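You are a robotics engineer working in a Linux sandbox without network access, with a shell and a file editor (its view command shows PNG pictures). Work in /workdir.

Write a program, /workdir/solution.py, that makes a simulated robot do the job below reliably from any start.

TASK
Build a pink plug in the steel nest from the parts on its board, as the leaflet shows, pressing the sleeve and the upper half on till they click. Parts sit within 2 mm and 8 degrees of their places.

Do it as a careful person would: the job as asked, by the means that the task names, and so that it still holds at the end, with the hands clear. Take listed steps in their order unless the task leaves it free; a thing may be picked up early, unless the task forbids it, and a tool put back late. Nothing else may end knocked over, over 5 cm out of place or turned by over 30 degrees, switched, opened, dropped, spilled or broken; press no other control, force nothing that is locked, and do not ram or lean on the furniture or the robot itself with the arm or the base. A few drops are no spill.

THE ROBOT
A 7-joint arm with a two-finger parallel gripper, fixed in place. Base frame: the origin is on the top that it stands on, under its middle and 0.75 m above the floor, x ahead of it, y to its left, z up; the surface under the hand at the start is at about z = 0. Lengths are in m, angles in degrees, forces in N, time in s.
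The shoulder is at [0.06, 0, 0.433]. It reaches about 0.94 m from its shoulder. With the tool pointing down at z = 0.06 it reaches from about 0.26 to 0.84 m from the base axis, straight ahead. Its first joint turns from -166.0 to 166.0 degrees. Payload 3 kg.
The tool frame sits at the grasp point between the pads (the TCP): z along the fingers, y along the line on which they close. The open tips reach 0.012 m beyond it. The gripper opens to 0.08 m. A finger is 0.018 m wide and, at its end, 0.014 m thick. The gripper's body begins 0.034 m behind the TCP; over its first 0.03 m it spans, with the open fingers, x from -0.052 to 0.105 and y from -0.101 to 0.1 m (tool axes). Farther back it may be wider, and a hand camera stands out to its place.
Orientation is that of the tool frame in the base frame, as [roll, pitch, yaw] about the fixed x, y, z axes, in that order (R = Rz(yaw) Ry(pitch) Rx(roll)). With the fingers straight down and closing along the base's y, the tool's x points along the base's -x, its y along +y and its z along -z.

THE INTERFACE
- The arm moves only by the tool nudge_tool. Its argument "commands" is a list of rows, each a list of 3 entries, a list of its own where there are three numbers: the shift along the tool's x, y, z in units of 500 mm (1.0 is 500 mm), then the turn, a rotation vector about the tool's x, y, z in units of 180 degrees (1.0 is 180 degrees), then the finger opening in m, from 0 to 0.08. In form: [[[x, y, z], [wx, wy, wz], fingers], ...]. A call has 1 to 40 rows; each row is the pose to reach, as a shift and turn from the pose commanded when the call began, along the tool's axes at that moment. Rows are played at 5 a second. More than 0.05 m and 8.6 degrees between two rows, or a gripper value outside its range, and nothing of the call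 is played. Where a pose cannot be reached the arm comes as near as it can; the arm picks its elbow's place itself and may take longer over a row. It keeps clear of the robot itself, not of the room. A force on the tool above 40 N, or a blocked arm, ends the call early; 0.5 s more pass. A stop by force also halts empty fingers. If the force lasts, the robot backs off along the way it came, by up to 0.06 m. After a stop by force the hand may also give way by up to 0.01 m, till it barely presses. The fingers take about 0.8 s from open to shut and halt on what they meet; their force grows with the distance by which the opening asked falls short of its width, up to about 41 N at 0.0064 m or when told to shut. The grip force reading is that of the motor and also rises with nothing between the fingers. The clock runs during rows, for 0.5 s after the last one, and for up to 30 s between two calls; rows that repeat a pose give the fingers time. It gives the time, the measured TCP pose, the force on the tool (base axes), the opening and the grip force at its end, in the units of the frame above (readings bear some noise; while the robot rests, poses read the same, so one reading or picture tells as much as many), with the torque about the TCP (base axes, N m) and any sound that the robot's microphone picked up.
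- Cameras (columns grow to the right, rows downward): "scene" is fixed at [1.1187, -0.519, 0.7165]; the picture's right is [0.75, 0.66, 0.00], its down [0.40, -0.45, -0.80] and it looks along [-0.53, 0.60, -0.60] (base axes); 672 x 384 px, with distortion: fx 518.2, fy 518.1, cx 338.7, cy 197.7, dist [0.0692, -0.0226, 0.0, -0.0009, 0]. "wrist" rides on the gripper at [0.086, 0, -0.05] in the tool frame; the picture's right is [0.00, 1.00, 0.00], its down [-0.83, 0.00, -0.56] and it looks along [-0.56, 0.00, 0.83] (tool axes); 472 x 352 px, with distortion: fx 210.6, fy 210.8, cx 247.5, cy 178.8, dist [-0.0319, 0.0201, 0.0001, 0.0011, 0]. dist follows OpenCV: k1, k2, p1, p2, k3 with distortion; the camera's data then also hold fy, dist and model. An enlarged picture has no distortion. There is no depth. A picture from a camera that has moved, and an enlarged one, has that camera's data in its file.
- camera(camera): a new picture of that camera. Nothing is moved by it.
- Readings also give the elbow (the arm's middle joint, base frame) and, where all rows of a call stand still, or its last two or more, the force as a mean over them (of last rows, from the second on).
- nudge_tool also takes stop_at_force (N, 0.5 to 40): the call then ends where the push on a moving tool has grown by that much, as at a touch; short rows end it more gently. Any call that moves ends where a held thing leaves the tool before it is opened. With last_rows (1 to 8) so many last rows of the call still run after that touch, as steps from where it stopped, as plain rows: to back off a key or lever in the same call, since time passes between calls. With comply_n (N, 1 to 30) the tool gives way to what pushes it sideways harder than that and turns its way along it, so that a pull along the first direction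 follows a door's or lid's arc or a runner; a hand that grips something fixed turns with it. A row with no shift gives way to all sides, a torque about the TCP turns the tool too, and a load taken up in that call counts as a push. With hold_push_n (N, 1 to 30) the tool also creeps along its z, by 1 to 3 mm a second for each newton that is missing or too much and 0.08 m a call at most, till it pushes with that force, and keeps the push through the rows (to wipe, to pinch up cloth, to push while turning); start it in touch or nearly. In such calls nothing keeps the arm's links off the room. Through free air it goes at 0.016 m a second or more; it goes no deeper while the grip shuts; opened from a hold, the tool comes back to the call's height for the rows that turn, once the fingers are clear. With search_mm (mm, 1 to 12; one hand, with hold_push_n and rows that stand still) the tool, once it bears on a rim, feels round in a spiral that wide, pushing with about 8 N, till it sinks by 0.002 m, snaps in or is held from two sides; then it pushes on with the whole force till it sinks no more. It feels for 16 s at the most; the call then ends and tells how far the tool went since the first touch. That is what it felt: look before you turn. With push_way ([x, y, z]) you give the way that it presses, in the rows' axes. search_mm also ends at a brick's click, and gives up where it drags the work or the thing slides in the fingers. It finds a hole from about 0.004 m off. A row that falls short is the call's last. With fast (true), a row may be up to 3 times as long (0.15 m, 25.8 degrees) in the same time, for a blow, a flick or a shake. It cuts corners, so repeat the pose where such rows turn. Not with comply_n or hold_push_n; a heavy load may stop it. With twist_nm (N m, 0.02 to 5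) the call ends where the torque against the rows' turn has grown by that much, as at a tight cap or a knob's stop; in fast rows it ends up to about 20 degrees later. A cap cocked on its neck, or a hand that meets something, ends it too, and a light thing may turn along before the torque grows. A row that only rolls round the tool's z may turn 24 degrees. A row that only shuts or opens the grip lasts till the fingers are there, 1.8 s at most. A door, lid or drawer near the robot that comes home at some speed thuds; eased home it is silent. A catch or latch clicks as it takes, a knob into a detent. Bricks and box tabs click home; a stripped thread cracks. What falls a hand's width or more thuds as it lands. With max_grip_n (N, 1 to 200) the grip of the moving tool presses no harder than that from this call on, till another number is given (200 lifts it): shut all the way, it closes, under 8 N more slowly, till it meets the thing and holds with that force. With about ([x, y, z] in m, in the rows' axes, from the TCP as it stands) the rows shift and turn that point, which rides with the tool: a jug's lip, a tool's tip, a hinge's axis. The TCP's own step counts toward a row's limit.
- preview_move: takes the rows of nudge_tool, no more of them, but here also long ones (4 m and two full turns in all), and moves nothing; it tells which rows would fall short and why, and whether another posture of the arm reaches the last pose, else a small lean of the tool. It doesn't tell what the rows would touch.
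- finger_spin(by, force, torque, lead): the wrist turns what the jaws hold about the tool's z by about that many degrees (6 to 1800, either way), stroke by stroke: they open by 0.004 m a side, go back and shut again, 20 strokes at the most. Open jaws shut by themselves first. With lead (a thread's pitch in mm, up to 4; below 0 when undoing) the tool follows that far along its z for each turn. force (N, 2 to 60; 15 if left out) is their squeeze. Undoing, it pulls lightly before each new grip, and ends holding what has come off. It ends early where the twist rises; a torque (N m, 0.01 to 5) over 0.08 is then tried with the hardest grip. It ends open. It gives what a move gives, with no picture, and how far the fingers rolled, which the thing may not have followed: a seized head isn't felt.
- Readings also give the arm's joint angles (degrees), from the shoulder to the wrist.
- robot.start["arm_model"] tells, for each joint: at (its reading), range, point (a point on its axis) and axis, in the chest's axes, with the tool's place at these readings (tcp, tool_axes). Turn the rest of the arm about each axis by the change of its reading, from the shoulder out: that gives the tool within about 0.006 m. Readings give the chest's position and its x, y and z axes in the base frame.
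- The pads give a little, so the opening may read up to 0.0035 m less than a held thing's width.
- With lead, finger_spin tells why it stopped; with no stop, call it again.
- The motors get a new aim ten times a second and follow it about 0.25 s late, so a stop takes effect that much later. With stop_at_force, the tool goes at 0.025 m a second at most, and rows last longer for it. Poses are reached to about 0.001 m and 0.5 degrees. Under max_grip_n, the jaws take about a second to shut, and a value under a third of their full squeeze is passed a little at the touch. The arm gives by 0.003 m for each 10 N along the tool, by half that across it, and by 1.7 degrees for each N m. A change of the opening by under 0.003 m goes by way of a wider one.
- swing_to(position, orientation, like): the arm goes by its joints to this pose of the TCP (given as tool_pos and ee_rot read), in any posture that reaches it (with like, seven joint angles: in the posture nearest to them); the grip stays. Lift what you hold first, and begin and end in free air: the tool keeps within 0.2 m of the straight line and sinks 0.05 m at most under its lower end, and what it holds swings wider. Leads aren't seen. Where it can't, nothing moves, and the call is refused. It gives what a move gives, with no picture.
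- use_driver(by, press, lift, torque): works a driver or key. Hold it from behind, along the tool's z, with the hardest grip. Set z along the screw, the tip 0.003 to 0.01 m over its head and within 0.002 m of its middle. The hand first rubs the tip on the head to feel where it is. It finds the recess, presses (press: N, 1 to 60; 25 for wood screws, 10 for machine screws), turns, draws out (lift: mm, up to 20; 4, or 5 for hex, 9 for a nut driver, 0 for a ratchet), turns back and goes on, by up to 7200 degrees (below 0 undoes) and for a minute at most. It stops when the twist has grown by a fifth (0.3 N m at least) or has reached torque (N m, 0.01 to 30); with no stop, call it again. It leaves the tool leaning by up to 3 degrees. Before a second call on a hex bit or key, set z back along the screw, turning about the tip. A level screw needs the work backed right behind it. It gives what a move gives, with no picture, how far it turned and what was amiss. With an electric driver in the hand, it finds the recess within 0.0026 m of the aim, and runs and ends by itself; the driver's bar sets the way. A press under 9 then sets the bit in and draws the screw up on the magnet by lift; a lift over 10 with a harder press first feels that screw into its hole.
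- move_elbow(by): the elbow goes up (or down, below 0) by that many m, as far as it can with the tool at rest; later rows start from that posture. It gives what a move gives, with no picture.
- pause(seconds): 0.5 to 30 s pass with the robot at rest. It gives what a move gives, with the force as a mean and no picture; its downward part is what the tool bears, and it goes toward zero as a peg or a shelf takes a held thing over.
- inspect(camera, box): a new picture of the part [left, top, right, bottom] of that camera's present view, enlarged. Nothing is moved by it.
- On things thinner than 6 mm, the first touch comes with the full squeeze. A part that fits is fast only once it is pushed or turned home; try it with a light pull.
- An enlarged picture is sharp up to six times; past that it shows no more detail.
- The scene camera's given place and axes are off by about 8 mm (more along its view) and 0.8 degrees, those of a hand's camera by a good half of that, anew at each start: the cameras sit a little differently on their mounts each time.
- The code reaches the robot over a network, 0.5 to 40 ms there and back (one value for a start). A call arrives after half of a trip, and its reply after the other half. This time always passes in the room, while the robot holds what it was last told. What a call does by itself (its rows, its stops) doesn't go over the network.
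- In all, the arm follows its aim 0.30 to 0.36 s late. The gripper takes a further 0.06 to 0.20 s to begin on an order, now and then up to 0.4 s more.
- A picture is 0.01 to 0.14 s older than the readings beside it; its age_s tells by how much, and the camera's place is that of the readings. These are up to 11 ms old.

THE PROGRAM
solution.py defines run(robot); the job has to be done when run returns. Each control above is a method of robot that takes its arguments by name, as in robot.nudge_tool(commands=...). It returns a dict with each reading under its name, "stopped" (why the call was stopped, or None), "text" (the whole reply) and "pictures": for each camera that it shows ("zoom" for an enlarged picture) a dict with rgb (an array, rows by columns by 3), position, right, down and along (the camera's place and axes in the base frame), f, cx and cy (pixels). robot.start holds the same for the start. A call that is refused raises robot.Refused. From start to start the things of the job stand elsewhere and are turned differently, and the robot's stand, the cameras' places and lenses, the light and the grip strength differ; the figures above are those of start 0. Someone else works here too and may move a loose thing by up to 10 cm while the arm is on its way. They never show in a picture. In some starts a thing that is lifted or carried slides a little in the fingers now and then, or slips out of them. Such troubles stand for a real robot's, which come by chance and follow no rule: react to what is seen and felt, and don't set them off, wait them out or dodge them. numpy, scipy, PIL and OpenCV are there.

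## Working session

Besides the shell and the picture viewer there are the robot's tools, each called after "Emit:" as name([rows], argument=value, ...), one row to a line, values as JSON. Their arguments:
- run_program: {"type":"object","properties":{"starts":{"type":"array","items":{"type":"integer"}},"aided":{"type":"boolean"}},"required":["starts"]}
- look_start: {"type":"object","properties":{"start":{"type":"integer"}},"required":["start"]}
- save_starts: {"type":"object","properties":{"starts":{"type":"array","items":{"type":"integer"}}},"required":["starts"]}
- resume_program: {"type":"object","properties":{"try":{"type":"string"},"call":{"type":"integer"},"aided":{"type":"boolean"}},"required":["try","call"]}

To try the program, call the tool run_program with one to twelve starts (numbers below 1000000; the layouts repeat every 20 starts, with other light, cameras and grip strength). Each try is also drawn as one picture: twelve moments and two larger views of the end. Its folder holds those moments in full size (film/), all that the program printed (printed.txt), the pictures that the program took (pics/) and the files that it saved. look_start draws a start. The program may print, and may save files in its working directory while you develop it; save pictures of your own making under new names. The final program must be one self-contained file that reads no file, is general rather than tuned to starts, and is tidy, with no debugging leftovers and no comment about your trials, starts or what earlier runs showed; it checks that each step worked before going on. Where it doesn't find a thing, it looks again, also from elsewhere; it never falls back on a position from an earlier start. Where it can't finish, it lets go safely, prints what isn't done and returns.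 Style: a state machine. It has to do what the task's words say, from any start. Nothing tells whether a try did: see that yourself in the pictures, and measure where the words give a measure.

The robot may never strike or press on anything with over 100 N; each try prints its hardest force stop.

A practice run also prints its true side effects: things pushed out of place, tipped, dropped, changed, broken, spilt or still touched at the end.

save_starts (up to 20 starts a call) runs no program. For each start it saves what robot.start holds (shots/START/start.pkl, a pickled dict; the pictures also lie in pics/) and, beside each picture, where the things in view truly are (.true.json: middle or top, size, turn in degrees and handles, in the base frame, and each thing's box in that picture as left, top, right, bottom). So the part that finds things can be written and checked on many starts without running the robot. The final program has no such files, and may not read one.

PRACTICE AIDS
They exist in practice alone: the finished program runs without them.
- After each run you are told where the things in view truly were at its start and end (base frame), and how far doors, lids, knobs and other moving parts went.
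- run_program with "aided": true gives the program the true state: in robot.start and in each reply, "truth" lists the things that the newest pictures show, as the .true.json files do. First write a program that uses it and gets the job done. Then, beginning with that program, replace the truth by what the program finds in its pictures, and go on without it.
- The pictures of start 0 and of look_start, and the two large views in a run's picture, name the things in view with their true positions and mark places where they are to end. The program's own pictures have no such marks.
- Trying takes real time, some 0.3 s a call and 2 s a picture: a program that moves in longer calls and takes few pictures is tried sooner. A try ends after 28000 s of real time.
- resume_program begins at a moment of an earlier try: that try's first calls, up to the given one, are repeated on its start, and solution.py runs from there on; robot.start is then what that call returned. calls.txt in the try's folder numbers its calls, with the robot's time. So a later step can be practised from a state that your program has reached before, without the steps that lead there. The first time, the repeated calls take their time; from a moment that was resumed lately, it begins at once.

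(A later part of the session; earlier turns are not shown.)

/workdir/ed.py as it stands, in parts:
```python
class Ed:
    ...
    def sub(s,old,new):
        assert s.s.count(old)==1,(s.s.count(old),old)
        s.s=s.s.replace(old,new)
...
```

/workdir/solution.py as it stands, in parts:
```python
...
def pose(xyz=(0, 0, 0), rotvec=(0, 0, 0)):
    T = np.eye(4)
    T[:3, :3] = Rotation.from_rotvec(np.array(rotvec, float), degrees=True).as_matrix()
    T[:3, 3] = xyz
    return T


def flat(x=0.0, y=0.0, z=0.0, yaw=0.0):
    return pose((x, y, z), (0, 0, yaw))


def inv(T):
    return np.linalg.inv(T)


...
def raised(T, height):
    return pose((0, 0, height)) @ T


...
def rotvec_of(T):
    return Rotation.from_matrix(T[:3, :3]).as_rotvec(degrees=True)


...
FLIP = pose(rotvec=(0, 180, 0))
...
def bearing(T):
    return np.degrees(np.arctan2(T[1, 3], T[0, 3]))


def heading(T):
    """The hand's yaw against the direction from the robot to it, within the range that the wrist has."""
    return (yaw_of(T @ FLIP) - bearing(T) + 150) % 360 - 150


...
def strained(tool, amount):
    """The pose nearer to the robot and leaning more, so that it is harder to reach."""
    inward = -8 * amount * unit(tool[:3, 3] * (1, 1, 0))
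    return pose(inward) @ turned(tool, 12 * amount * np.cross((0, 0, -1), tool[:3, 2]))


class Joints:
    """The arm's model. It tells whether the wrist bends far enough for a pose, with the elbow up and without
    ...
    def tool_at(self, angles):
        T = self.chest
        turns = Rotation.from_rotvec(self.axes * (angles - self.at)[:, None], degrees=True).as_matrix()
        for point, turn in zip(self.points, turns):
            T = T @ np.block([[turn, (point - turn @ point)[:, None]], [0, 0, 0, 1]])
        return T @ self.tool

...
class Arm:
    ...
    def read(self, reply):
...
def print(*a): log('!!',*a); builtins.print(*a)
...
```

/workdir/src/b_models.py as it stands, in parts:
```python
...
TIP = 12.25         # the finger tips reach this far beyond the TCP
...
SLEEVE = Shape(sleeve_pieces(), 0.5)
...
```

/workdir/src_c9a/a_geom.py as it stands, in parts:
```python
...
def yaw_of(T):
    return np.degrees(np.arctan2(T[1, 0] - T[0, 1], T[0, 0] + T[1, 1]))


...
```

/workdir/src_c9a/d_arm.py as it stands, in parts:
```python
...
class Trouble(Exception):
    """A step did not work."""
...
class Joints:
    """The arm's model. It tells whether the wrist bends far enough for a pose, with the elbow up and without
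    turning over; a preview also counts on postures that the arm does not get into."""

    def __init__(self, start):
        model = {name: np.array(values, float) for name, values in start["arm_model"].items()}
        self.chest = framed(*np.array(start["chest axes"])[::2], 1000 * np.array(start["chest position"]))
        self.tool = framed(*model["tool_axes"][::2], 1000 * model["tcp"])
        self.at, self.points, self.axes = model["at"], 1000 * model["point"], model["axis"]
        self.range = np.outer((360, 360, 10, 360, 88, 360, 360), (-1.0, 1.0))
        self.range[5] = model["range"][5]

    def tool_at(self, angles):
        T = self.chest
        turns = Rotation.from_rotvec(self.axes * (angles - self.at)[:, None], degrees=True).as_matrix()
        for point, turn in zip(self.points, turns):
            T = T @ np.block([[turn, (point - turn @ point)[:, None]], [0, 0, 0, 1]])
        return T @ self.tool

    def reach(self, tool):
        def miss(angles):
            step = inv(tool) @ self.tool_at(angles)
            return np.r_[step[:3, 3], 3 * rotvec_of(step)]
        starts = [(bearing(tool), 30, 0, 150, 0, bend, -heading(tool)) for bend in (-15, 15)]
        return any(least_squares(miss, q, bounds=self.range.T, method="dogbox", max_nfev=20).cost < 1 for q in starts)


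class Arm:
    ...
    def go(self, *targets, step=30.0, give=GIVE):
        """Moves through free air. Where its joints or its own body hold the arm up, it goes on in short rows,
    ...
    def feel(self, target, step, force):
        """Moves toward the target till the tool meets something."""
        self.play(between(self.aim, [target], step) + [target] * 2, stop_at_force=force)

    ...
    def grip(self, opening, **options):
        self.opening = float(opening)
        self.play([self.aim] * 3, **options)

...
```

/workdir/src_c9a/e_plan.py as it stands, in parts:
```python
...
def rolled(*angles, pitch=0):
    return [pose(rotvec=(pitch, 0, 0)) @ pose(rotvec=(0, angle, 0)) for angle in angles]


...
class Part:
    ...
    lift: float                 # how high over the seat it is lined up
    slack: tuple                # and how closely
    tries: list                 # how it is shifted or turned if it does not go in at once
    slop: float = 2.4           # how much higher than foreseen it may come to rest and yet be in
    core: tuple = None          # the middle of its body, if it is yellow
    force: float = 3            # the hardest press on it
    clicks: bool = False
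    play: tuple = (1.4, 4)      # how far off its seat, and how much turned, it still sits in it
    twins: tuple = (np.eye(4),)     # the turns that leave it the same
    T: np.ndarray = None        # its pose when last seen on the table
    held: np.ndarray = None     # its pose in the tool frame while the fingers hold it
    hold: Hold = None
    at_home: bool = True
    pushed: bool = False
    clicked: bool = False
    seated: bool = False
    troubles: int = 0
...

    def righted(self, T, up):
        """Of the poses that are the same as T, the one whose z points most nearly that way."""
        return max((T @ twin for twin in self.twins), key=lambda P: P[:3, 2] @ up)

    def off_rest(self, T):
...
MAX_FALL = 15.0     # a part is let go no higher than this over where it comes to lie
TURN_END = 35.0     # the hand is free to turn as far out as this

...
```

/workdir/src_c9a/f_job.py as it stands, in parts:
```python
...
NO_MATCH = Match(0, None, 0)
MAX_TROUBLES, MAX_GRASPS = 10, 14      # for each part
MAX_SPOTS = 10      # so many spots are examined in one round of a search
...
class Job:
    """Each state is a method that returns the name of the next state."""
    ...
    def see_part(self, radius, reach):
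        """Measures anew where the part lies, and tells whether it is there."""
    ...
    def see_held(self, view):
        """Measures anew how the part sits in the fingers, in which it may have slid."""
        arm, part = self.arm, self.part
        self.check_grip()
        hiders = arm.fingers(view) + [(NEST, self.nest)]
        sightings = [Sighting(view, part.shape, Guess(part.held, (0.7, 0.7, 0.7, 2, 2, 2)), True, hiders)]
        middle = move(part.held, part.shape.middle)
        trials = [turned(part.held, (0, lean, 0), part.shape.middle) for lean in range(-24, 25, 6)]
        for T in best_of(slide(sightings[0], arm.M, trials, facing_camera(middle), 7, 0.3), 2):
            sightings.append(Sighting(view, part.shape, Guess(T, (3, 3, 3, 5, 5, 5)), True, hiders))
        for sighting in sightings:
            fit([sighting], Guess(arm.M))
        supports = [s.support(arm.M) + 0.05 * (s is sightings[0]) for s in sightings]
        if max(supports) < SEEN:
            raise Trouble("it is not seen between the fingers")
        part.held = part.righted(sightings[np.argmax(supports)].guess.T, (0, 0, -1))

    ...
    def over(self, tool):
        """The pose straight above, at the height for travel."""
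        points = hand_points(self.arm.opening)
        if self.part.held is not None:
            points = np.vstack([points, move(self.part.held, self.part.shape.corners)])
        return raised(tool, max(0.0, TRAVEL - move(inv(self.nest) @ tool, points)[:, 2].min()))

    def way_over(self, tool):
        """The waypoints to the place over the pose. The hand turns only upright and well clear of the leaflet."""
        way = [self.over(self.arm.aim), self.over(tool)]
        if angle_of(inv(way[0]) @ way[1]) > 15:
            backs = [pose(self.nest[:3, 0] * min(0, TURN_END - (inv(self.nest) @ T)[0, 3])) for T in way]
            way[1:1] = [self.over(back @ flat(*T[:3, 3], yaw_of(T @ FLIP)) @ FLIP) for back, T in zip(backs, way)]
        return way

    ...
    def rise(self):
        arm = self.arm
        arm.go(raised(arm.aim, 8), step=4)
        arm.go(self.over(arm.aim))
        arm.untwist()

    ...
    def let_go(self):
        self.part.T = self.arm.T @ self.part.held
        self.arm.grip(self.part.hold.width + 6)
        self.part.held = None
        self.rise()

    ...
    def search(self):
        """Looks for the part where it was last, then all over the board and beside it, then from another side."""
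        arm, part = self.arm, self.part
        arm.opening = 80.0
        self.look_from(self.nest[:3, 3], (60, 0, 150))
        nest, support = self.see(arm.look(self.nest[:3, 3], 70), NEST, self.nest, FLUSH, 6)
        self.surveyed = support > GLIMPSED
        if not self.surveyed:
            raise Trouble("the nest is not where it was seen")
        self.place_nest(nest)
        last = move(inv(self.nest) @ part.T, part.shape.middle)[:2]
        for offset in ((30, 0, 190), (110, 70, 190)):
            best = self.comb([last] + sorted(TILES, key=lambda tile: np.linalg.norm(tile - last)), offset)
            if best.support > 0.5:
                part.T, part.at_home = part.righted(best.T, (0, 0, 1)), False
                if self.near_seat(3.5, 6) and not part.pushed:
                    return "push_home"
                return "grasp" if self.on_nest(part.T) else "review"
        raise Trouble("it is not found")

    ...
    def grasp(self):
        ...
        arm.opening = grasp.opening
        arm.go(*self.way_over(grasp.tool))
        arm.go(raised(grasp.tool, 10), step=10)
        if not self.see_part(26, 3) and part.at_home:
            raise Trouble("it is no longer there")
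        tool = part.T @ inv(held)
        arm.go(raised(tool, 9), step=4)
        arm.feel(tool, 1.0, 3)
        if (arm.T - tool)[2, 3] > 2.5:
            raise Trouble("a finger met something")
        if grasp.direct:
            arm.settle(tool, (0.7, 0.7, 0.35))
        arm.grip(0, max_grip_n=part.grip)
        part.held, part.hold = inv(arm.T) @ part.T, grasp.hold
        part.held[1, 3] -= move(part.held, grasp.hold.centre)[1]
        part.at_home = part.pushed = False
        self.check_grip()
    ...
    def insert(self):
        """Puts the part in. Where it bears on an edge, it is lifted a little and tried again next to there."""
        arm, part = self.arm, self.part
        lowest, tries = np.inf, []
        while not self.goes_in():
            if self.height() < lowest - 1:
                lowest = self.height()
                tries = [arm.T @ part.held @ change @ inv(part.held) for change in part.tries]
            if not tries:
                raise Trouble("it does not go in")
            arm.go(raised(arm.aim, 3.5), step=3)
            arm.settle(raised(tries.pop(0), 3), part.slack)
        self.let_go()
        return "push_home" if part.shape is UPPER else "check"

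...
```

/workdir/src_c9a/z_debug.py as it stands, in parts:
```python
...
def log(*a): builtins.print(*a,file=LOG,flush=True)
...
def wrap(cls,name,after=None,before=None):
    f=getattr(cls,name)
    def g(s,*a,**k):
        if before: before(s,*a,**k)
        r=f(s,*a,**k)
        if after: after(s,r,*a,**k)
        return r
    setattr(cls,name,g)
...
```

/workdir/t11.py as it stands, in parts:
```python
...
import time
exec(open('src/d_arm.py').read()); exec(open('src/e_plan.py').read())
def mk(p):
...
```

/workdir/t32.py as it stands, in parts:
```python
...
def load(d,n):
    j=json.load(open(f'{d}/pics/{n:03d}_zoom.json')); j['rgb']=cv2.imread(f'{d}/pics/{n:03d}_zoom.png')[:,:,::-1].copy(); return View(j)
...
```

```bash
cd /workdir && cat > t37.py <<'E'
import pickle,time,re,glob
exec(open('solution.py').read())
np.set_printoptions(suppress=True,precision=1,linewidth=200)
for n in (11,51,71,91,111,131):
    s=pickle.load(open(f'shots/{n}/start.pkl','rb')); print(n,s['chest position'],s['arm_model']['range'][3],s['arm_model']['range'][1])
s=pickle.load(open('shots/51/start.pkl','rb'))
J=Joints(s)
def sol(tool):
    def miss(angles):
        step = inv(tool) @ J.tool_at(angles)
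        return np.r_[step[:3, 3], 3 * rotvec_of(step)]
    starts = [(bearing(tool), 30, 0, 150, 0, bend, -heading(tool)) for bend in (-15, 15)]
    rs=[least_squares(miss, q, bounds=J.range.T, method="dogbox", max_nfev=20) for q in starts]
    r=min(rs,key=lambda r:r.cost); return r.x.round(),round(r.cost,1)
nest=flat(269.5,-240,9,-45)
for name,y in (('low',-26.4),('up',38.4)):
  for yaw in (0,180):
    for lean in (0,10,20):
        T=nest@flat(-115,y,14)@pose(rotvec=(0,lean,0))@flat(0,0,13.25,yaw)@FLIP
        print(name,yaw,lean,*sol(T),*sol(raised(T,38)),*sol(strained(raised(T,38),1)))
for x,y,z in ((-85,0,190),(-55,0,190),(-25,0,190),(-85,0,140),(-55,0,140),(-25,0,140),(-85,0,80),(-55,0,80),(-55,-60,80),(-55,60,80),(-35,0,60),(-35,-26,60),(-35,38,60)):
    print(x,y,z,*sol(nest@flat(x,y,z)@FLIP),*sol(nest@flat(x,y,z,90)@FLIP),*sol(nest@flat(x,y,z,180)@FLIP))
E
python3 t37.py
```

```text
11 [-0.0001, -0.0001, 0.4329] [6.0, 174.0] [-99.0, 99.0]
51 [-0.0001, 0.0, 0.4331] [6.0, 174.0] [-99.0, 99.0]
71 [-0.0001, 0.0, 0.4329] [6.0, 174.0] [-99.0, 99.0]
91 [0.0001, 0.0, 0.4331] [6.0, 174.0] [-99.0, 99.0]
111 [0.0, -0.0001, 0.4332] [6.0, 174.0] [-99.0, 99.0]
131 [0.0001, -0.0001, 0.4329] [6.0, 174.0] [-99.0, 99.0]
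low 0 0 [-57.  42.  -1. 172.  -1. -33. -12.] 9.6 [-56.  32.  -3. 177.  -4. -30. -10.] 0.0 [-50.  34. -10. 178. -10. -32.  -5.] 0.0
low 0 10 [-52.  37.  -4. 169.  -3. -17.  -8.] 0.0 [-51.  26.  -5. 174.  -3. -10.  -8.] 0.0 [-50.  25.  -6. 174.  -3.  -8.  -8.] 0.0
low 0 20 [-49.  34.  -5. 165.  -3.   1.  -6.] 0.0 [-50.  23.  -7. 169.  -9.   8.  -2.] 0.0 [-47.  23.  -7. 168.  -4.  13.  -5.] 0.0
low 180 0 [ -57.   42.   -1.  172.   -1.  -33. -192.] 9.6 [ -56.   32.   -3.  177.   -4.  -30. -190.] 0.0 [ -50.   34.  -10.  178.  -10.  -32. -185.] 0.0
low 180 10 [ -52.   37.   -4.  169.   -3.  -17. -188.] 0.0 [ -51.   26.   -5.  174.   -3.  -10. -188.] 0.0 [ -50.   25.   -6.  174.   -3.   -8. -188.] 0.0
low 180 20 [ -50.   34.   -6.  165.   -6.    1. -184.] 0.0 [ -50.   23.   -7.  169.   -9.    8. -182.] 0.0 [ -47.   23.   -7.  168.   -4.   13. -185.] 0.0
up 0 0 [-41.  43.   0. 172.   0. -33.   4.] 16.3 [-32.  33. -10. 178. -11. -31.  14.] 0.0 [-32.  34. -10. 178. -10. -33.  13.] 0.0
up 0 10 [-41.  37.  -1. 170.  -5. -17.   7.] 0.0 [-42.  26.  -1. 175.  -5. -10.   7.] 0.0 [-43.  25.   1. 175.  -1.  -8.   4.] 0.0
up 0 20 [-44.  34.   2. 165.   1.   1.   2.] 0.0 [-44.  23.   3. 170.   1.   7.   2.] 0.0 [-44.  23.   2. 168.   1.  13.   2.] 0.0
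up 180 0 [ -41.   43.    0.  172.    0.  -33. -176.] 16.3 [ -32.   33.  -10.  178.  -11.  -31. -166.] 0.0 [ -32.   34.  -10.  178.  -10.  -33. -167.] 0.0
up 180 10 [ -41.   37.   -1.  170.   -5.  -17. -173.] 0.0 [ -42.   26.   -1.  175.   -5.  -10. -173.] 0.0 [ -43.   25.    1.  175.   -1.   -8. -176.] 0.0
up 180 20 [ -44.   34.    2.  165.    1.    1. -178.] 0.0 [ -44.   23.    3.  170.    1.    7. -178.] 0.0 [ -44.   23.    2.  168.    1.   13. -178.] 0.0
-85 0 190 [-51. -19.   1. 185.   2.  14.  -6.] 0.0 [-51. -19.   1. 185.   2.  14. -96.] 0.0 [ -51.  -19.    1.  185.    2.   14. -186.] 0.0
-55 0 190 [-50. -14.   1. 180.   1.  14.  -5.] 0.0 [-50. -14.   1. 180.   1.  14. -95.] 0.0 [ -50.  -14.    1.  180.    1.   14. -185.] 0.0
-25 0 190 [-46.  -9.  -4. 175.  -2.  14.  -3.] 0.0 [-46.  -9.  -4. 175.  -2.  14. -93.] 0.0 [ -46.   -9.   -4.  175.   -2.   14. -183.] 0.0
-85 0 140 [-49.   2.  -2. 182.  -1.  -5.  -5.] 0.0 [-49.   2.  -2. 182.  -1.  -5. -95.] 0.0 [ -49.    2.   -2.  182.   -1.   -5. -185.] 0.0
-55 0 140 [-49.   4.  -2. 178.  -4.  -2.  -2.] 0.0 [-49.   4.  -2. 178.  -4.  -2. -92.] 0.0 [ -49.    4.   -2.  178.   -4.   -2. -182.] 0.0
-25 0 140 [-52.   6.   1. 173.  -6.   1.  -0.] 0.0 [-52.   6.   1. 173.  -6.   1. -90.] 0.0 [ -52.    6.    1.  173.   -6.    1. -180.] 0.0
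-85 0 80 [-48.  25.  -4. 176.  -4. -22.  -2.] 0.0 [-48.  25.  -4. 176.  -4. -22. -92.] 0.0 [ -48.   25.   -4.  176.   -4.  -22. -182.] 0.0
-55 0 80 [-48.  24.  -3. 172.  -4. -16.  -2.] 0.0 [-48.  24.  -3. 172.  -4. -16. -92.] 0.0 [ -48.   24.   -3.  172.   -4.  -16. -182.] 0.0
-55 -60 80 [-61.  24.  -3. 171.  -4. -15. -14.] 0.0 [ -61.   24.   -3.  171.   -4.  -15. -104.] 0.0 [ -61.   24.   -3.  171.   -4.  -15. -194.] 0.0
-55 60 80 [-35.  24.  -2. 172.  -3. -16.  11.] 0.0 [-35.  24.  -2. 172.  -3. -16. -79.] 0.0 [ -35.   24.   -2.  172.   -3.  -16. -169.] 0.0
-35 0 60 [-48.  30.  -2. 167.  -4. -17.  -1.] 0.0 [-48.  30.  -2. 167.  -3. -17. -91.] 0.0 [ -48.   30.   -2.  167.   -3.  -17. -181.] 0.0
-35 -26 60 [-53.  29.  -2. 167.  -4. -16.  -6.] 0.0 [-53.  29.  -2. 167.  -4. -16. -96.] 0.0 [ -53.   29.   -2.  167.   -4.  -16. -186.] 0.0
-35 38 60 [-41.  30.  -2. 167.  -3. -17.   6.] 0.0 [-41.  30.  -2. 167.  -3. -17. -84.] 0.0 [ -41.   30.   -2.  167.   -3.  -17. -174.] 0.0
```

```bash
cd /workdir && for r in 042_start71 042_start51 044_start91 043_start71; do grep -A40 "^approach \[upper" runs/$r/log.txt | grep "grasp \|goes_in" | cut -c1-150 | head -4; done; ls runs | grep -E "start(12|32|52|72|92|112|132|212)$" | tr '\n' ' '; grep "    grasp \|goes_in" runs/042_start52/log.txt | cut -c1-150;  grep -v "^    see\|settle\|held \|preview\|SHORT\|ELBOW" runs/048_start212/log.txt | grep -B6 "finger met" | cut -c1-170 | head -60
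```

```text
    grasp 6.2 axis [0. 1. 0.] 42.7 direct True open 52.7 [-112.71   38.4    27.01  -15.62   -0.   -179.32]
grasp [upper half] call 249 t 225.2 cpu 17
    grasp 6.2 axis [0. 1. 0.] 42.7 direct True open 52.7 [-112.68   38.26   26.95  -15.61   -0.07 -179.23]
    grasp 6.2 axis [0. 1. 0.] 42.7 direct True open 52.7 [-112.71   38.4    27.01   15.64   -0.    179.32]
grasp [upper half] call 200 t 197.1 cpu 11
    grasp 6.2 axis [0. 1. 0.] 42.7 direct True open 52.7 [-112.9    38.31   26.89  -15.63   -0.04 -179.25]
    grasp 6.2 axis [0. 1. 0.] 42.7 direct True open 52.7 [-112.73   38.4    27.01   15.49    0.    179.33]
grasp [upper half] call 221 t 216.6 cpu 16 [ -30   32  -22  169  -50  -14 -137]
    grasp 6.2 axis [0. 1. 0.] 42.7 direct True open 52.7 [-112.15   38.54   27.15   15.48    0.04  179.32]
013_start12 018_start12 020_start12 033_start112 033_start132 033_start52 037_start132 039_start112 042_start52 044_start52 048_start212     grasp 4.5 axis [0. 1. 0.] 42.7 direct True open 52.7 [-115.    -26.4    27.21    0.      0.    180.  ]
    grasp 4.5 axis [0. 1. 0.] 42.7 direct True open 52.7 [-114.89  -26.16   27.51    0.14   -0.07 -179.95]
    goes_in True h 8.52 pred 7.11 7.11 [-0.59  0.08  8.52 -0.06 -0.3   0.05] [-0.07 -0.32  2.61] False
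    grasp 0.2 axis [0. 1. 0.] 29.0 direct True open 39.0 [ 96.   -34.7   26.77  -0.    -0.    -0.  ]
    grasp 0.2 axis [0. 1. 0.] 29.0 direct True open 39.0 [ 95.96 -34.74  26.73   0.01   0.01   0.05]
    goes_in True h 1.18 pred 0.56 0.54 [ 0.05  0.62  1.18  0.31  0.19 -0.02] [ 0.3 -0.7  1.8] False
    grasp 1.9 axis [0. 1. 0.] 29.0 direct True open 39.0 [138.   -34.7   26.77  -0.    -0.    -0.  ]
    grasp 1.9 axis [0. 1. 0.] 29.0 direct True open 39.0 [137.81 -35.14  26.7   -0.     0.01   0.21]
    goes_in True h 1.59 pred 1.16 1.14 [-0.15 -0.14  1.59  0.11 -0.12 -0.47] [-0.54 -0.33  2.8 ] False
    grasp 0.3 axis [0. 1. 0.] 23.0 direct True open 33.0 [115.   34.2  28.8  -0.   -0.   -0. ]
    grasp 0.3 axis [0. 1. 0.] 23.0 direct True open 33.0 [115.43  34.22  28.92   0.01   0.    -0.01]
    goes_in True h 0.61 pred 0.0 0.0 [ 0.12 -0.11  0.61  0.35 -0.39  0.13] [-0.9  0.3  2.1] True
    grasp 0.5 axis [1. 0. 0.] 27.3 direct True open 37.3 [-115.     42.4    23.76    0.     -0.     90.  ]
    grasp 0.5 axis [1. 0. 0.] 27.3 direct True open 37.3 [-114.79   42.24   24.43    0.01   -0.02   89.97]
    goes_in True h 0.33 pred 0.0 0.0 [ 0.19  0.1  -0.33  0.08 -0.06  0.08] [-0.4 -0.1  0.1] True
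search [second pin] call 496 t 723.8 cpu 266 [ 56  39  -8 139 -20 -12  24]
    examine [ 67. -64.   3.] -> [ 79.32 -59.54   2.63  65.3   75.32 -73.37] tilt 91 472 0.82
review [second pin] call 511 t 734.4 cpu 272 [ 48  34   7 131 -15  15  23]
grasp [second pin] call 517 t 743.4 cpu 273 [ 57  35   2 141 -16   5  30]
    grasp 32.3 axis [0. 1. 0.] 29.0 direct False open 39.0 [ 79.71 -69.48  12.14  38.54  39.29 -82.65]
      call 523 755.8 F [0.5, -0.3, 0.5] z 0.0239 gap 0.0391 None stopped in row 8: the force on the tool changed by as much a
!! second pin, grasp: a finger met something
--
search [second pin] call 526 t 760.0 cpu 273 [ 16  46  21 121  54  44  27]
    examine [ 67. -63.   3.] -> [ 79.02 -59.49   2.56  66.72  76.52 -72.33] tilt 92 504 0.85
review [second pin] call 541 t 773.7 cpu 279 [ 59  34  -1 132   2  14  11]
grasp [second pin] call 547 t 782.6 cpu 280 [ 64  34  -1 142   3   4  15]
    grasp 33.4 axis [0. 1. 0.] 29.0 direct False open 39.0 [ 79.41 -69.43  12.14  38.48  39.32 -82.52]
      call 553 795.2 F [-0.6, -0.3, 0.7] z 0.0238 gap 0.0392 None stopped in row 9: the force on the tool changed by as much a
!! second pin, grasp: a finger met something
--
search [second pin] call 556 t 799.1 cpu 280 [ 26  44  11 120  61  48  24]
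    examine [ 67. -63.   3.] -> [ 79.64 -60.04   2.12  66.26  75.78 -72.71] tilt 92 486 0.84
review [second pin] call 571 t 812.8 cpu 287 [ 62  34  -4 132   8  14   7]
grasp [second pin] call 577 t 822.8 cpu 288 [ 66  34  -1 142  10   4  10]
    grasp 44.9 axis [0. 1. 0.] 29.0 direct False open 39.0 [ 79.92 -65.09  12.37  15.85 -15.58  90.15]
      call 583 834.5 F [-0.3, -0.3, 0.8] z 0.0245 gap 0.0388 None stopped in row 8: the force on the tool changed by as much a
!! second pin, grasp: a finger met something
--
search [second pin] call 657 t 937.4 cpu 312 [ 45  33   2 144 -21   6 -68]
    examine [-12. -64.   3.] -> [  0.32 -60.73   2.04  66.74  73.87 -75.23] tilt 90 475 0.83
review [second pin] call 672 t 949.6 cpu 318 [ 66  29  -3 146  14   6   4]
grasp [second pin] call 678 t 958.3 cpu 319 [ 68  34  -2 141  15   5   6]
    grasp 42.5 axis [0. 1. 0.] 29.0 direct False open 39.0 [  0.41 -65.78  12.37  15.45 -15.81  87.88]
      call 684 970.4 F [-0.2, 0.0, 0.4] z 0.0249 gap 0.0391 None stopped in row 9: the force on the tool changed by as much a
!! second pin, grasp: a finger met somethinggrep: runs/043_start71/log.txt: No such file or directory
```

```bash
cd /workdir && grep "mount" runs/048_start212/log.txt | cut -c1-170; grep -v "preview\|SHORT\|ELBOW" runs/048_start212/log.txt | awk '/call 517 /{p=1} p{print; n++} n>12{exit}' | cut -c1-170;  grep -v "preview\|SHORT\|ELBOW\|see " runs/048_start212/log.txt | awk '/call 684 /{p=1} p{print; n++} n>32{exit}' | cut -c1-170; sed -n 517,524p runs/048_start212/calls.txt
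```

```text
    mount [ 5.26 -0.4   0.67  0.27  0.51  0.46] nest [274.99 374.62   8.94   0.02   0.04  45.02]
grasp [second pin] call 517 t 743.4 cpu 273 [ 57  35   2 141 -16   5  30]
    grasp 32.3 axis [0. 1. 0.] 29.0 direct False open 39.0 [ 79.71 -69.48  12.14  38.54  39.29 -82.65]
    see 54 pin [ 79.17 -59.49   1.94  66.    75.21 -72.74] 0.85
      call 523 755.8 F [0.5, -0.3, 0.5] z 0.0239 gap 0.0391 None stopped in row 8: the force on the tool changed by as much a
!! second pin, grasp: a finger met something
recover [second pin] call 523 t 755.8 cpu 273 [  0  60  34 118  33  32  37]
approach [second pin] call 526 t 760.0 cpu 273 [ 16  46  21 121  54  44  27]
search [second pin] call 526 t 760.0 cpu 273 [ 16  46  21 121  54  44  27]
    see 55 nest [ 0.36 -0.02 -0.   -0.   -0.   -0.03] 0.85
    examine [ 67. -63.   3.] -> [ 79.02 -59.49   2.56  66.72  76.52 -72.33] tilt 92 504 0.85
review [second pin] call 541 t 773.7 cpu 279 [ 59  34  -1 132   2  14  11]
    see 56 nest [ 0.33  0.26 -0.06  0.22  0.02  0.39] 0.88
    see 57 low [ 0.07 -1.09 22.05  0.03  0.08  0.47] 0.79
      call 684 970.4 F [-0.2, 0.0, 0.4] z 0.0249 gap 0.0391 None stopped in row 9: the force on the tool changed by as much a
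!! second pin, grasp: a finger met something
recover [second pin] call 684 t 970.4 cpu 320 [  6  50  26 140 -30  -2 -79]
approach [second pin] call 687 t 975.9 cpu 320 [  28   35   22  140   62   10 -149]
search [second pin] call 687 t 975.9 cpu 320 [  28   35   22  140   62   10 -149]
    examine [-12. -64.   3.] -> [ -0.02 -60.11   2.34  67.53  74.46 -74.67] tilt 91 502 0.85
review [second pin] call 705 t 992.1 cpu 326 [ 71  29  -6 145  27   7  -6]
grasp [second pin] call 713 t 1002.4 cpu 326 [ 72  35  -4 140  27   5  -4]
    grasp 51.7 axis [0. 1. 0.] 29.0 direct False open 34.0 [  0.1  -63.5   12.16   7.71  -7.91  88.65]
      call 719 1014.2 F [-0.5, -0.5, 0.2] z 0.0228 gap 0.0338 None stopped in row 9: the force on the tool changed by as much a
carry [second pin] call 722 t 1018.6 cpu 327 [ 25  36  17 146 -19   0 -76]
    held 91 [-0.19 -0.17 -0.05 -1.13  0.01  4.28] 0.98 bite 0.76 gap 28.2 vs seat 
set_down [second pin] call 723 t 1018.6 cpu 327 [ 25  36  17 146 -19   0 -76]
    let go at [-10.11 -60.28   5.21  65.93  74.55 -74.15] vs seat [-16.95 -81.33 -18.88  66.49  74.3  -74.45] [-0.07 -0.08 -0.11] False
search [second pin] call 731 t 1031.6 cpu 328 [ 24  35  19 145 -18   7 -75]
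    examine [-22. -65.   3.] -> [ -9.67 -61.25   2.27  67.48  75.07 -74.21] tilt 91 458 0.81
review [second pin] call 746 t 1043.9 cpu 334 [ 64  28  -2 148  13   5   4]
grasp [second pin] call 752 t 1052.3 cpu 335 [ 67  35  -2 141  14   5   7]
    grasp 43.6 axis [0. 1. 0.] 29.0 direct False open 39.0 [ -9.55 -66.3   12.37  15.54 -15.76  88.38]
      call 758 1064.5 F [0.3, -0.3, 0.6] z 0.0238 gap 0.039 None stopped in row 9: the force on the tool changed by as much a
carry [second pin] call 762 t 1071.7 cpu 335 [  35   34   17  141   67   12 -152]
    held 98 [ 0.07 -0.19  0.06 -0.33 -0.31  1.6 ] 0.61 bite -1.16 gap 28.3 vs seat 
set_down [second pin] call 763 t 1071.7 cpu 336 [  35   34   17  141   67   12 -152]
    let go at [ -0.25  61.03  10.59   9.11  21.48 -87.61] vs seat [ -6.08  40.19 -13.31   9.38  21.46 -88.16] [-0.09 -0.03 -0.16] False
search [second pin] call 771 t 1088.1 cpu 337 [132  60 -46 121   5  49 -59]
    examine [-9. 61.  3.] -> [  0.71  62.29  -1.32  -5.65   5.2  -85.54] tilt 7 437 0.81
review [second pin] call 787 t 1104.1 cpu 343 [ 72  31  -1 139   3  10  24]
grasp [second pin] call 793 t 1113.2 cpu 344 [ 63  34   0 142   2   4  16]
    grasp 20.0 axis [0. 1. 0.] 29.0 direct False open 39.0 [ 2.25 62.42 14.45  3.18  3.47 94.3 ]
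      call 799 1125.5 F [-0.15, -0.97, 1.86] z 0.0241 gap 0.0386 None stopped in row 12: the force on the tool changed by as much 
carry [second pin] call 803 t 1131.3 cpu 344 [ 52  35  11 137 -20  14 -59]
    held 105 [-0.15  0.01  0.11  0.08  0.28 -0.17] 0.96 bite 0.96 gap 28.1 vs seat 
set_down [second pin] call 804 t 1131.3 cpu 344 [ 52  35  11 137 -20  14 -59]
517 743.4 s inspect
518 744.1 s preview_move
519 750.7 s nudge_tool
520 752.5 s nudge_tool
521 752.5 s inspect
522 753.8 s nudge_tool
523 755.8 s nudge_tool
524 757.2 s nudge_tool
```

```bash
cd /workdir && cat ed.py | head -30; cat > e1.py <<'E'
from ed import Ed
with Ed('src/d_arm.py') as e:
    e.sub('''    """The arm's model. It tells whether the wrist bends far enough for a pose, with the elbow up and without
    turning over; a preview also counts on postures that the arm does not get into."""''',
'''    """The arm's model. It tells whether elbow and wrist bend far enough for a pose, with the elbow up and the wrist
    not turned over; a preview also counts on postures that the arm does not get into."""''')
    e.sub('''        self.range[5] = model["range"][5]
''','''        self.range[3], self.range[5] = model["range"][3] + (0, 2), model["range"][5]
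''')
with Ed('src/e_plan.py') as e:
    e.sub('''    twins: tuple = (np.eye(4),)     # the turns that leave it the same''','''    twins: tuple = (np.eye(4),)     # the turns after which it looks the same''')
    e.sub('''    def righted(self, T, up):
        """Of the poses that are the same as T, the one whose z points most nearly that way."""
        return max((T @ twin for twin in self.twins), key=lambda P: P[:3, 2] @ up)
''','''    def twin_like(self, T, other):
        """Of the poses that look the same as T, the one whose top faces most nearly like the other's."""
        return max((T @ twin for twin in self.twins), key=lambda P: P[:3, 2] @ other[:3, 2])

    def take_next_side(self):
        """Takes the next side of the held part for its top, so that it will be rolled over."""
        self.T, self.held = self.T @ self.twins[1], self.held @ self.twins[1]
''')
    e.sub('''TURN_END = 35.0     # the hand is free to turn as far out as this''','''TURN_END = 35.0     # the hand is free to turn up to this far to either side of the nest''')
with Ed('src/f_job.py') as e:
    e.sub('MAX_TROUBLES, MAX_GRASPS = 10, 14 ','MAX_TROUBLES, MAX_GRASPS = 10, 20 ')
    e.sub('part.held = part.righted(sightings[np.argmax(supports)].guess.T, (0, 0, -1))','part.held = part.twin_like(sightings[np.argmax(supports)].guess.T, part.held)')
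    e.sub('part.righted(best.T, (0, 0, 1)), False','part.twin_like(best.T, part.T), False')
    e.sub('''The hand turns only upright and well clear of the leaflet."""''','''The hand turns only upright and near the nest, where it is well
        clear of the leaflet and of the robot."""''')
    e.sub('''            backs = [pose(self.nest[:3, 0] * min(0, TURN_END - (inv(self.nest) @ T)[0, 3])) for T in way]
''','''            xs = np.array([(inv(self.nest) @ T)[0, 3] for T in way])
            backs = [pose(self.nest[:3, 0] * back) for back in np.clip(xs, -TURN_END, TURN_END) - xs]
''')
    e.sub('''        if (arm.T - tool)[2, 3] > 2.5:''','''        if (arm.T - tool)[2, 3] > (2.5 if grasp.direct else 3.5):''')
    e.sub('''        """Puts the part in. Where it bears on an edge, it is lifted a little and tried again next to there."""
''','''        """Puts the part in. Where it bears on an edge, it is lifted a little and tried again next to there.
        The sleeve clicks only one way up, and its looks do not tell which that is once it has tumbled."""
''')
    e.sub('''            if not tries:
                raise Trouble("it does not go in")
''','''            if not tries and part.shape is SLEEVE and part.troubles and lowest < 1.5:
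                part.take_next_side()
                raise Trouble("it does not click this way up")
            if not tries:
                raise Trouble("it does not go in")
''')
E
python3 e1.py && cat > src/x_roll.py <<'E'
def roll(job):
    a,part=job.arm,job.part
    job.see_part(26,8); part.T=part.twin_like(part.T,np.eye(4))
    g=flat(*part.T[:3,3],yaw_of(part.T))
    t1=g@FLIP@rolled(35)[0]@flat(0,0,1.0-TIP); t2=g@FLIP@rolled(-22)[0]@flat(0,0,1.0-TIP)
    a.opening=33.; a.go(*job.way_over(t1)); a.go(raised(t1,8),step=10); a.feel(t1,1,3); a.grip(0,max_grip_n=15)
    a.go(raised(a.aim,8)); a.go(raised(t2,8)); a.feel(raised(t2,1.5),0.6,3); a.grip(33); job.rise()
def lay(job):
    a,part=job.arm,job.part
    tool=job.nest@flat(85,5,5.0)@inv(part.held)
    a.go(*job.way_over(tool)); a.go(raised(tool,8),step=10); a.feel(raised(tool,-0.7),0.6,3); job.let_go()
_carry=Job.carry; DONE=[]
def carry(j):
    if j.part.shape is SLEEVE and not DONE:
        DONE.append(1); k=1+int(j.robot.start['pictures']['scene']['rgb'].sum())%3
        lay(j)
        for _ in range(k): roll(j)
        print('ROLLED',k); raise Trouble('injected')
    return _carry(j)
Job.carry=carry
def truth(j,*a):
    if j.part.shape is SLEEVE:
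      for t in j.robot.truth or []:
        if t['name']=='cord sleeve': log('TRUTH',t['centre'],t['yaw'],t['tilt'])
wrap(Job,'grasp',None,truth); wrap(Job,'insert',None,truth)
E
grep -n "righted" src/[a-f]_*.py src/z_debug.py; ./build.sh a_geom b_models c_fit d_arm e_plan f_job z_debug x_roll
```

```text
class Ed:
    def __init__(s,p): s.p=p; s.s=open(p).read()
    def sub(s,old,new):
        assert s.s.count(old)==1,(s.s.count(old),old)
        s.s=s.s.replace(old,new)
    def block(s,start,end,new):
        a=s.s.index(start); b=s.s.index(end,a) if end else len(s.s); s.s=s.s[:a]+new+s.s[b:]
    def __enter__(s): return s
    def __exit__(s,t,*a):
        if t is None: open(s.p,'w').write(s.s)
src/e_plan.py:190:    A part that is upside down is righted by way of its side."""
```

Emit:
run_program(starts=[11,12,3,0], aided=true)

```text
start 11: the program ran to its end; ended at 362 s after 294 calls; force stops 0; side effects: none; picture: runs/052_start11/film.png
truly, at the start (base frame, m): lower plug half middle [0.169, -0.178, 0.023], turned -45.0 degrees; terminal pin middle [0.312, -0.333, 0.024], turned -45.0 degrees; terminal pin middle [0.342, -0.362, 0.024], turned -45.0 degrees; cord sleeve middle [0.374, -0.297, 0.024], turned -45.0 degrees; upper plug half middle [0.215, -0.132, 0.023], turned -45.0 degrees; socket box middle [0.631, -0.135, 0.019], turned -17.0 degrees; plug pin middle [0.509, -0.034, 0.002], turned -167.0 degrees; plug pin middle [0.505, -0.016, 0.002], turned 36.0 degrees; steel plug nest middle [0.269, -0.24, 0.027], turned -45.0 degrees; plug work board middle [0.269, -0.24, 0.011], turned -45.0 degrees; plug cover middle [0.596, -0.032, 0.004], turned 105.0 degrees; pink plug body middle [0.597, 0.0, 0.004], turned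 -67.0 degrees; yellow screwdriver middle [0.459, 0.042, 0.008], turned -41.0 degrees; plug leaflet middle [0.592, -0.486, 0.133], turned -49.0 degrees; handled pink plug middle [0.706, 0.049, 0.022], turned -48.0 degrees; narrow carton flap middle [0.552, 0.212, 0.115], turned to 103.0 degrees (shut 0.0, open 120.0)
truly, at the end (base frame, m): lower plug half middle [0.268, -0.241, 0.035], turned -45.0 degrees; terminal pin middle [0.288, -0.23, 0.038], turned -45.0 degrees; terminal pin middle [0.279, -0.221, 0.038], turned -45.0 degrees; cord sleeve middle [0.248, -0.262, 0.039], turned -44.0 degrees; upper plug half middle [0.268, -0.241, 0.043], turned -45.0 degrees; steel plug nest middle [0.269, -0.24, 0.027], turned -45.0 degrees; plug work board middle [0.269, -0.24, 0.011], turned -45.0 degrees; yellow screwdriver middle [0.459, 0.042, 0.008], turned -41.0 degrees; socket box middle [0.631, -0.135, 0.019], turned -17.0 degrees; plug leaflet middle [0.599, -0.487, 0.133], turned -49.0 degrees
truly, parts that move: narrow carton flap turns from 0 (shut) to 120 (open) degrees: 103 at the start, 103 to 103 on the way, 103 at the end; carton lock tab turns from 0 (shut) to 120 (open) degrees: 165 at the start, 165 to 165 on the way, 165 at the end; wide carton flap turns from 0 (shut) to 120 (open) degrees: 214 at the start, 214 to 214 on the way, 214 at the end
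lower half, approach: the arm fell short
ROLLED 1
sleeve, carry: injected

start 12: the program ran to its end; ended at 329 s after 276 calls; force stops 0; side effects: none; picture: runs/052_start12/film.png
truly, at the start (base frame, m): lower plug half middle [0.213, 0.275, 0.023], turned 45.0 degrees; terminal pin middle [0.368, 0.418, 0.024], turned 45.0 degrees; terminal pin middle [0.398, 0.448, 0.024], turned 45.0 degrees; cord sleeve middle [0.333, 0.481, 0.024], turned 45.0 degrees; upper plug half middle [0.167, 0.321, 0.023], turned 45.0 degrees; steel plug nest middle [0.276, 0.375, 0.027], turned 45.0 degrees; plug work board middle [0.276, 0.375, 0.011], turned 45.0 degrees; plug pin middle [0.07, 0.615, 0.002], turned -77.0 degrees; plug pin middle [0.051, 0.611, 0.002], turned 126.0 degrees; socket box middle [0.171, 0.737, 0.019], turned 73.0 degrees; plug cover middle [0.067, 0.702, 0.004], turned -165.0 degrees; pink plug body middle [0.036, 0.703, 0.004], turned 23.0 degrees; plug leaflet middle [0.568, 0.651, 0.133], turned 52.0 degrees
truly, at the end (base frame, m): lower plug half middle [0.277, 0.375, 0.035], turned 45.0 degrees; terminal pin middle [0.265, 0.395, 0.038], turned 46.0 degrees; terminal pin middle [0.257, 0.386, 0.038], turned 44.0 degrees; cord sleeve middle [0.298, 0.354, 0.039], turned 44.0 degrees; upper plug half middle [0.277, 0.375, 0.043], turned 45.0 degrees; steel plug nest middle [0.276, 0.375, 0.027], turned 45.0 degrees; plug work board middle [0.276, 0.375, 0.011], turned 45.0 degrees; plug pin middle [0.07, 0.615, 0.002], turned -77.0 degrees; plug pin middle [0.051, 0.611, 0.002], turned 126.0 degrees; yellow screwdriver middle [-0.007, 0.565, 0.008], turned 49.0 degrees; socket box middle [0.171, 0.737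, 0.019], turned 73.0 degrees; plug cover middle [0.067, 0.702, 0.004], turned -165.0 degrees; pink plug body middle [0.036, 0.703, 0.004], turned 23.0 degrees
truly, parts that move: carton lock tab turns from 0 (shut) to 120 (open) degrees: 165 at the start, 165 to 165 on the way, 165 at the end; wide carton flap turns from 0 (shut) to 120 (open) degrees: 214 at the start, 214 to 214 on the way, 214 at the end
ROLLED 2
sleeve, carry: injected

start 3: the program ran to its end; ended at 353 s after 281 calls; force stops 0; side effects: none; picture: runs/052_start3/film.png
truly, at the start (base frame, m): lower plug half middle [0.239, -0.178, 0.023], turned -45.0 degrees; terminal pin middle [0.383, -0.333, 0.024], turned -45.0 degrees; terminal pin middle [0.413, -0.362, 0.024], turned -45.0 degrees; cord sleeve middle [0.445, -0.297, 0.024], turned -45.0 degrees; upper plug half middle [0.285, -0.132, 0.023], turned -45.0 degrees; steel plug nest middle [0.34, -0.24, 0.027], turned -45.0 degrees; plug work board middle [0.34, -0.24, 0.011], turned -45.0 degrees; plug leaflet middle [0.662, -0.471, 0.133], turned -42.0 degrees; plug pin middle [0.58, -0.034, 0.002], turned -167.0 degrees; plug pin middle [0.575, -0.015, 0.002], turned 36.0 degrees; socket box middle [0.702, -0.135, 0.019], turned -16.0 degrees; yellow screwdriver middle [0.53, 0.042, 0.008], turned -41.0 degrees; plug cover middle [0.667, -0.031, 0.004], turned 105.0 degrees; pink plug body middle [0.668, 0.0, 0.004], turned -67.0 degrees
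truly, at the end (base frame, m): lower plug half middle [0.339, -0.243, 0.035], turned -45.0 degrees; terminal pin middle [0.359, -0.231, 0.038], turned -45.0 degrees; terminal pin middle [0.35, -0.222, 0.038], turned -46.0 degrees; cord sleeve middle [0.318, -0.263, 0.039], turned -46.0 degrees; upper plug half middle [0.339, -0.243, 0.043], turned -45.0 degrees; steel plug nest middle [0.339, -0.242, 0.027], turned -45.0 degrees; plug work board middle [0.339, -0.242, 0.011], turned -45.0 degrees; plug pin middle [0.58, -0.034, 0.002], turned -167.0 degrees; plug pin middle [0.575, -0.015, 0.002], turned 36.0 degrees; yellow screwdriver middle [0.53, 0.042, 0.008], turned -41.0 degrees; socket box middle [0.702, -0.135, 0.019], turned -16.0 degrees; plug leaflet middle [0.674, -0.474, 0.133], turned -43.0 degrees; plug cover middle [0.667, -0.031, 0.004], turned 105.0 degrees; pink plug body middle [0.668, 0.0, 0.004], turned -67.0 degrees
truly, parts that move: carton lock tab turns from 0 (shut) to 120 (open) degrees: 165 at the start, 165 to 165 on the way, 165 at the end; wide carton flap turns from 0 (shut) to 120 (open) degrees: 214 at the start, 214 to 214 on the way, 214 at the end
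ROLLED 2
sleeve, carry: injected

start 0: the program ran to its end; ended at 424 s after 333 calls; force stops 0; side effects: none; picture: runs/052_start0/film.png
truly, at the start (base frame, m): lower plug half middle [0.345, 0.044, 0.023], turned 0.0 degrees; terminal pin middle [0.556, 0.036, 0.024], turned 0.0 degrees; terminal pin middle [0.598, 0.036, 0.024], turned 0.0 degrees; cord sleeve middle [0.575, 0.105, 0.024], turned 0.0 degrees; upper plug half middle [0.345, 0.109, 0.023], turned 0.0 degrees; steel plug nest middle [0.46, 0.07, 0.027], turned 0.0 degrees; plug work board middle [0.46, 0.07, 0.011], turned 0.0 degrees
truly, at the end (base frame, m): lower plug half middle [0.461, 0.069, 0.035], turned 1.0 degrees; terminal pin middle [0.467, 0.092, 0.038], turned 1.0 degrees; terminal pin middle [0.454, 0.091, 0.038], turned 1.0 degrees; cord sleeve middle [0.461, 0.039, 0.039], turned 1.0 degrees; upper plug half middle [0.461, 0.069, 0.043], turned -1.0 degrees; steel plug nest middle [0.461, 0.07, 0.027], turned 0.0 degrees; plug work board middle [0.46, 0.07, 0.011], turned 0.0 degrees; plug pin middle [0.484, 0.386, 0.002], turned -122.0 degrees; plug pin middle [0.468, 0.396, 0.002], turned 81.0 degrees; yellow screwdriver middle [0.395, 0.404, 0.008], turned 4.0 degrees; socket box middle [0.642, 0.4, 0.019], turned 28.0 degrees; plug leaflet middle [0.856, 0.171, 0.133], turned -1.0 degrees; plug cover middle [0.544, 0.449, 0.004], turned 150.0 degrees; pink plug body middle [0.522, 0.472, 0.004], turned -22.0 degrees
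truly, parts that move: carton lock tab turns from 0 (shut) to 120 (open) degrees: 165 at the start, 165 to 165 on the way, 165 at the end; wide carton flap turns from 0 (shut) to 120 (open) degrees: 214 at the start, 214 to 214 on the way, 214 at the end
ROLLED 2
sleeve, carry: injected
```

```bash
cd /workdir && for s in 11 12 3 0; do echo == $s; grep "TRUTH\|snap\|ROLLED" runs/052_start$s/log.txt | cut -c1-90; done; grep -v "^    see\|settle\|held " runs/052_start11/log.txt | cut -c1-220 | sed -n 6,32p
```

```text
== 11
TRUTH [0.375, -0.297, 0.024] -45.0 0
!! ROLLED 1
TRUTH [0.331, -0.297, 0.014] -46.0 0
TRUTH [0.248, -0.262, 0.046] -44.0 2
      call 217 263.9 F [-0.1, -0.1, 1.7] z 0.053 gap 0.0225 snap stopped in row 15: the fo
      call 289 355.6 F [0.12, -0.9, 2.36] z 0.0596 gap 0.0001 snap 
== 12
TRUTH [0.333, 0.481, 0.024] 45.0 0
!! ROLLED 2
TRUTH [0.339, 0.428, 0.014] 43.0 0
TRUTH [0.297, 0.354, 0.046] 44.0 1
      call 205 247.1 F [0.9, 0.1, 1.0] z 0.0529 gap 0.0224 snap stopped in row 15: the for
      call 265 315.5 F [0.2, 0.4, 0.1] z 0.06 gap 0.0 snap stopped in row 11: the force on
== 3
TRUTH [0.445, -0.297, 0.024] -45.0 0
!! ROLLED 2
TRUTH [0.402, -0.3, 0.014] -51.0 0
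TRUTH [0.318, -0.263, 0.046] -46.0 1
      call 224 285.3 F [0.7, 0.3, 1.0] z 0.0531 gap 0.0222 snap stopped in row 16: the for
      call 265 328.8 F [0.3, 0.1, -0.5] z 0.0548 gap 0.0269 snap stopped in row 14: the fo
== 0
TRUTH [0.575, 0.105, 0.024] 0.0 0
!! ROLLED 2
TRUTH [0.545, 0.075, 0.014] -6.0 0
TRUTH [0.46, 0.039, 0.046] 0.0 1
      call 231 289.4 F [-1.1, 0.1, 0.6] z 0.0527 gap 0.0224 snap stopped in row 15: the fo
      call 316 397.9 F [0.5, -1.2, -0.2] z 0.0542 gap 0.0274 snap stopped in row 13: the f
      call 323 410.9 F [0.5, 0.0, 0.6] z 0.0601 gap 0.0 snap stopped in row 11: the force 
      call 324 412.2 F [-0.28, 0.1, 0.83] z 0.0593 gap 0.0 snap 
approach [lower half] call 18 t 19.6 cpu 3 [ -12   27  -16  153   89    8 -160]
      preview row 2, 3, 4, 5, 6, 7 (row 2: the arm would meet the robot's body; short by 0.035 m and 3.0 degrees; another po
      preview row 5, 6, 7, 8, 9, 10 (row 5: the arm would meet the robot's body; short by 0.038 m and 5.0 degrees; another p
      preview row 7 (row 7: the arm would meet the robot's body; short by 0.005 m and 2.0 degrees; another posture of the ar
    grasp 6.4 axis [0. 1. 0.] 42.7 direct True open 52.7 [-112.68  -26.4    27.01  -15.81   -0.   -179.3 ]
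      SHORT call 23 row 11 (row 11: joint 2, 7 at its end (1 is at the shoulder); short by 0.003 m and 4.0 degrees) [0.2434, -0.2317, 0.0715] [62.2, 96.6, -57.2, 160.0, 123.0, 85.4, -209.9]
      SHORT call 24 row 1 (row 1: joint 2, 7 at its end (1 is at the shoulder); short by 0.004 m and 3.0 degrees) [0.243, -0.2308, 0.0704] [62.2, 96.3, -57.0, 160.0, 123.1, 85.2, -209.9]
      SHORT call 25 row 1 (row 1: joint 2, 7 at its end (1 is at the shoulder); short by 0.004 m and 5.0 degrees) [0.2436, -0.2295, 0.0703] [62.9, 96.7, -56.8, 160.2, 123.4, 85.6, -209.9]
      SHORT call 26 row 1 (row 1: joint 2, 7 at its end (1 is at the shoulder); short by 0.005 m and 6.0 degrees) [0.2435, -0.2295, 0.0703] [64.4, 98.7, -56.3, 160.4, 124.5, 87.4, -208.7]
      SHORT call 27 row 1 (row 1: joint 2, 7 at its end (1 is at the shoulder); short by 0.006 m and 5.0 degrees) [0.2432, -0.2286, 0.0702] [64.5, 98.6, -56.2, 160.5, 124.6, 87.4, -208.7]
      SHORT call 28 row 1 (row 1: joint 2, 7 at its end (1 is at the shoulder); short by 0.005 m and 5.0 degrees) [0.2442, -0.2281, 0.0703] [64.7, 98.6, -56.2, 160.5, 124.5, 87.4, -209.1]
!! lower half, approach: the arm fell short
recover [lower half] call 28 t 29.3 cpu 5 [  65   99  -56  160  124   87 -209]
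      ELBOW [  65.   98.  -58.  161.  123.   88. -209.] [  65.   98.  -58.  161.  123.   88. -209.] [0. 0. 0.]
      ELBOW [ 51.  72. -69. 158. 103.  65. -62.] [ -2.  22. -30. 158.  78.  11. -62.] [ 0.  -0.2  0.1]
approach [lower half] call 35 t 42.9 cpu 5 [ -2  22 -30 158  78  11 -62]
      preview row 4, 5, 6, 7, 8, 9 (row 4: the arm would meet the robot's body; short by 0.035 m and 5.0 degrees; another po
      preview row 4, 5, 6, 7, 8, 9 (row 4: the arm would meet the robot's body; short by 0.035 m and 5.0 degrees; another po
      preview row 4, 5 (row 4: the arm would meet the robot's body; short by 0.005 m and 0.0 degrees; another posture of the
    grasp 6.4 axis [0. 1. 0.] 42.7 direct True open 52.7 [-112.68  -26.4    27.01  -15.81   -0.   -179.3 ]
grasp [lower half] call 41 t 51.5 cpu 7 [ -42   32  -24  169  -47  -13 -154]
      preview row 4, 5, 6, 7, 8, 9 (row 4: the arm would meet the robot's body; short by 0.041 m and 5.0 degrees; another po
      preview row 5, 6, 7, 8, 9, 10 (row 5: the arm would meet the robot's body; short by 0.042 m and 11.0 degrees; another 
      preview row 8 (row 8: the arm would meet the robot's body; short by 0.009 m and 2.0 degrees; another posture of the ar
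    grasp 6.4 axis [0. 1. 0.] 42.7 direct True open 52.7 [-112.38  -26.38   26.92  -15.8    -0.12 -179.18]
      ELBOW [ -42.   31.  -25.  170.  -48.  -12. -153.] [ -46.   29.  -16.  172.  -24.  -12. -172.] [-0.2  0.2 -0.1]
carry [lower half] call 55 t 67.5 cpu 9 [ -46   29  -16  172  -24  -12 -172]
```

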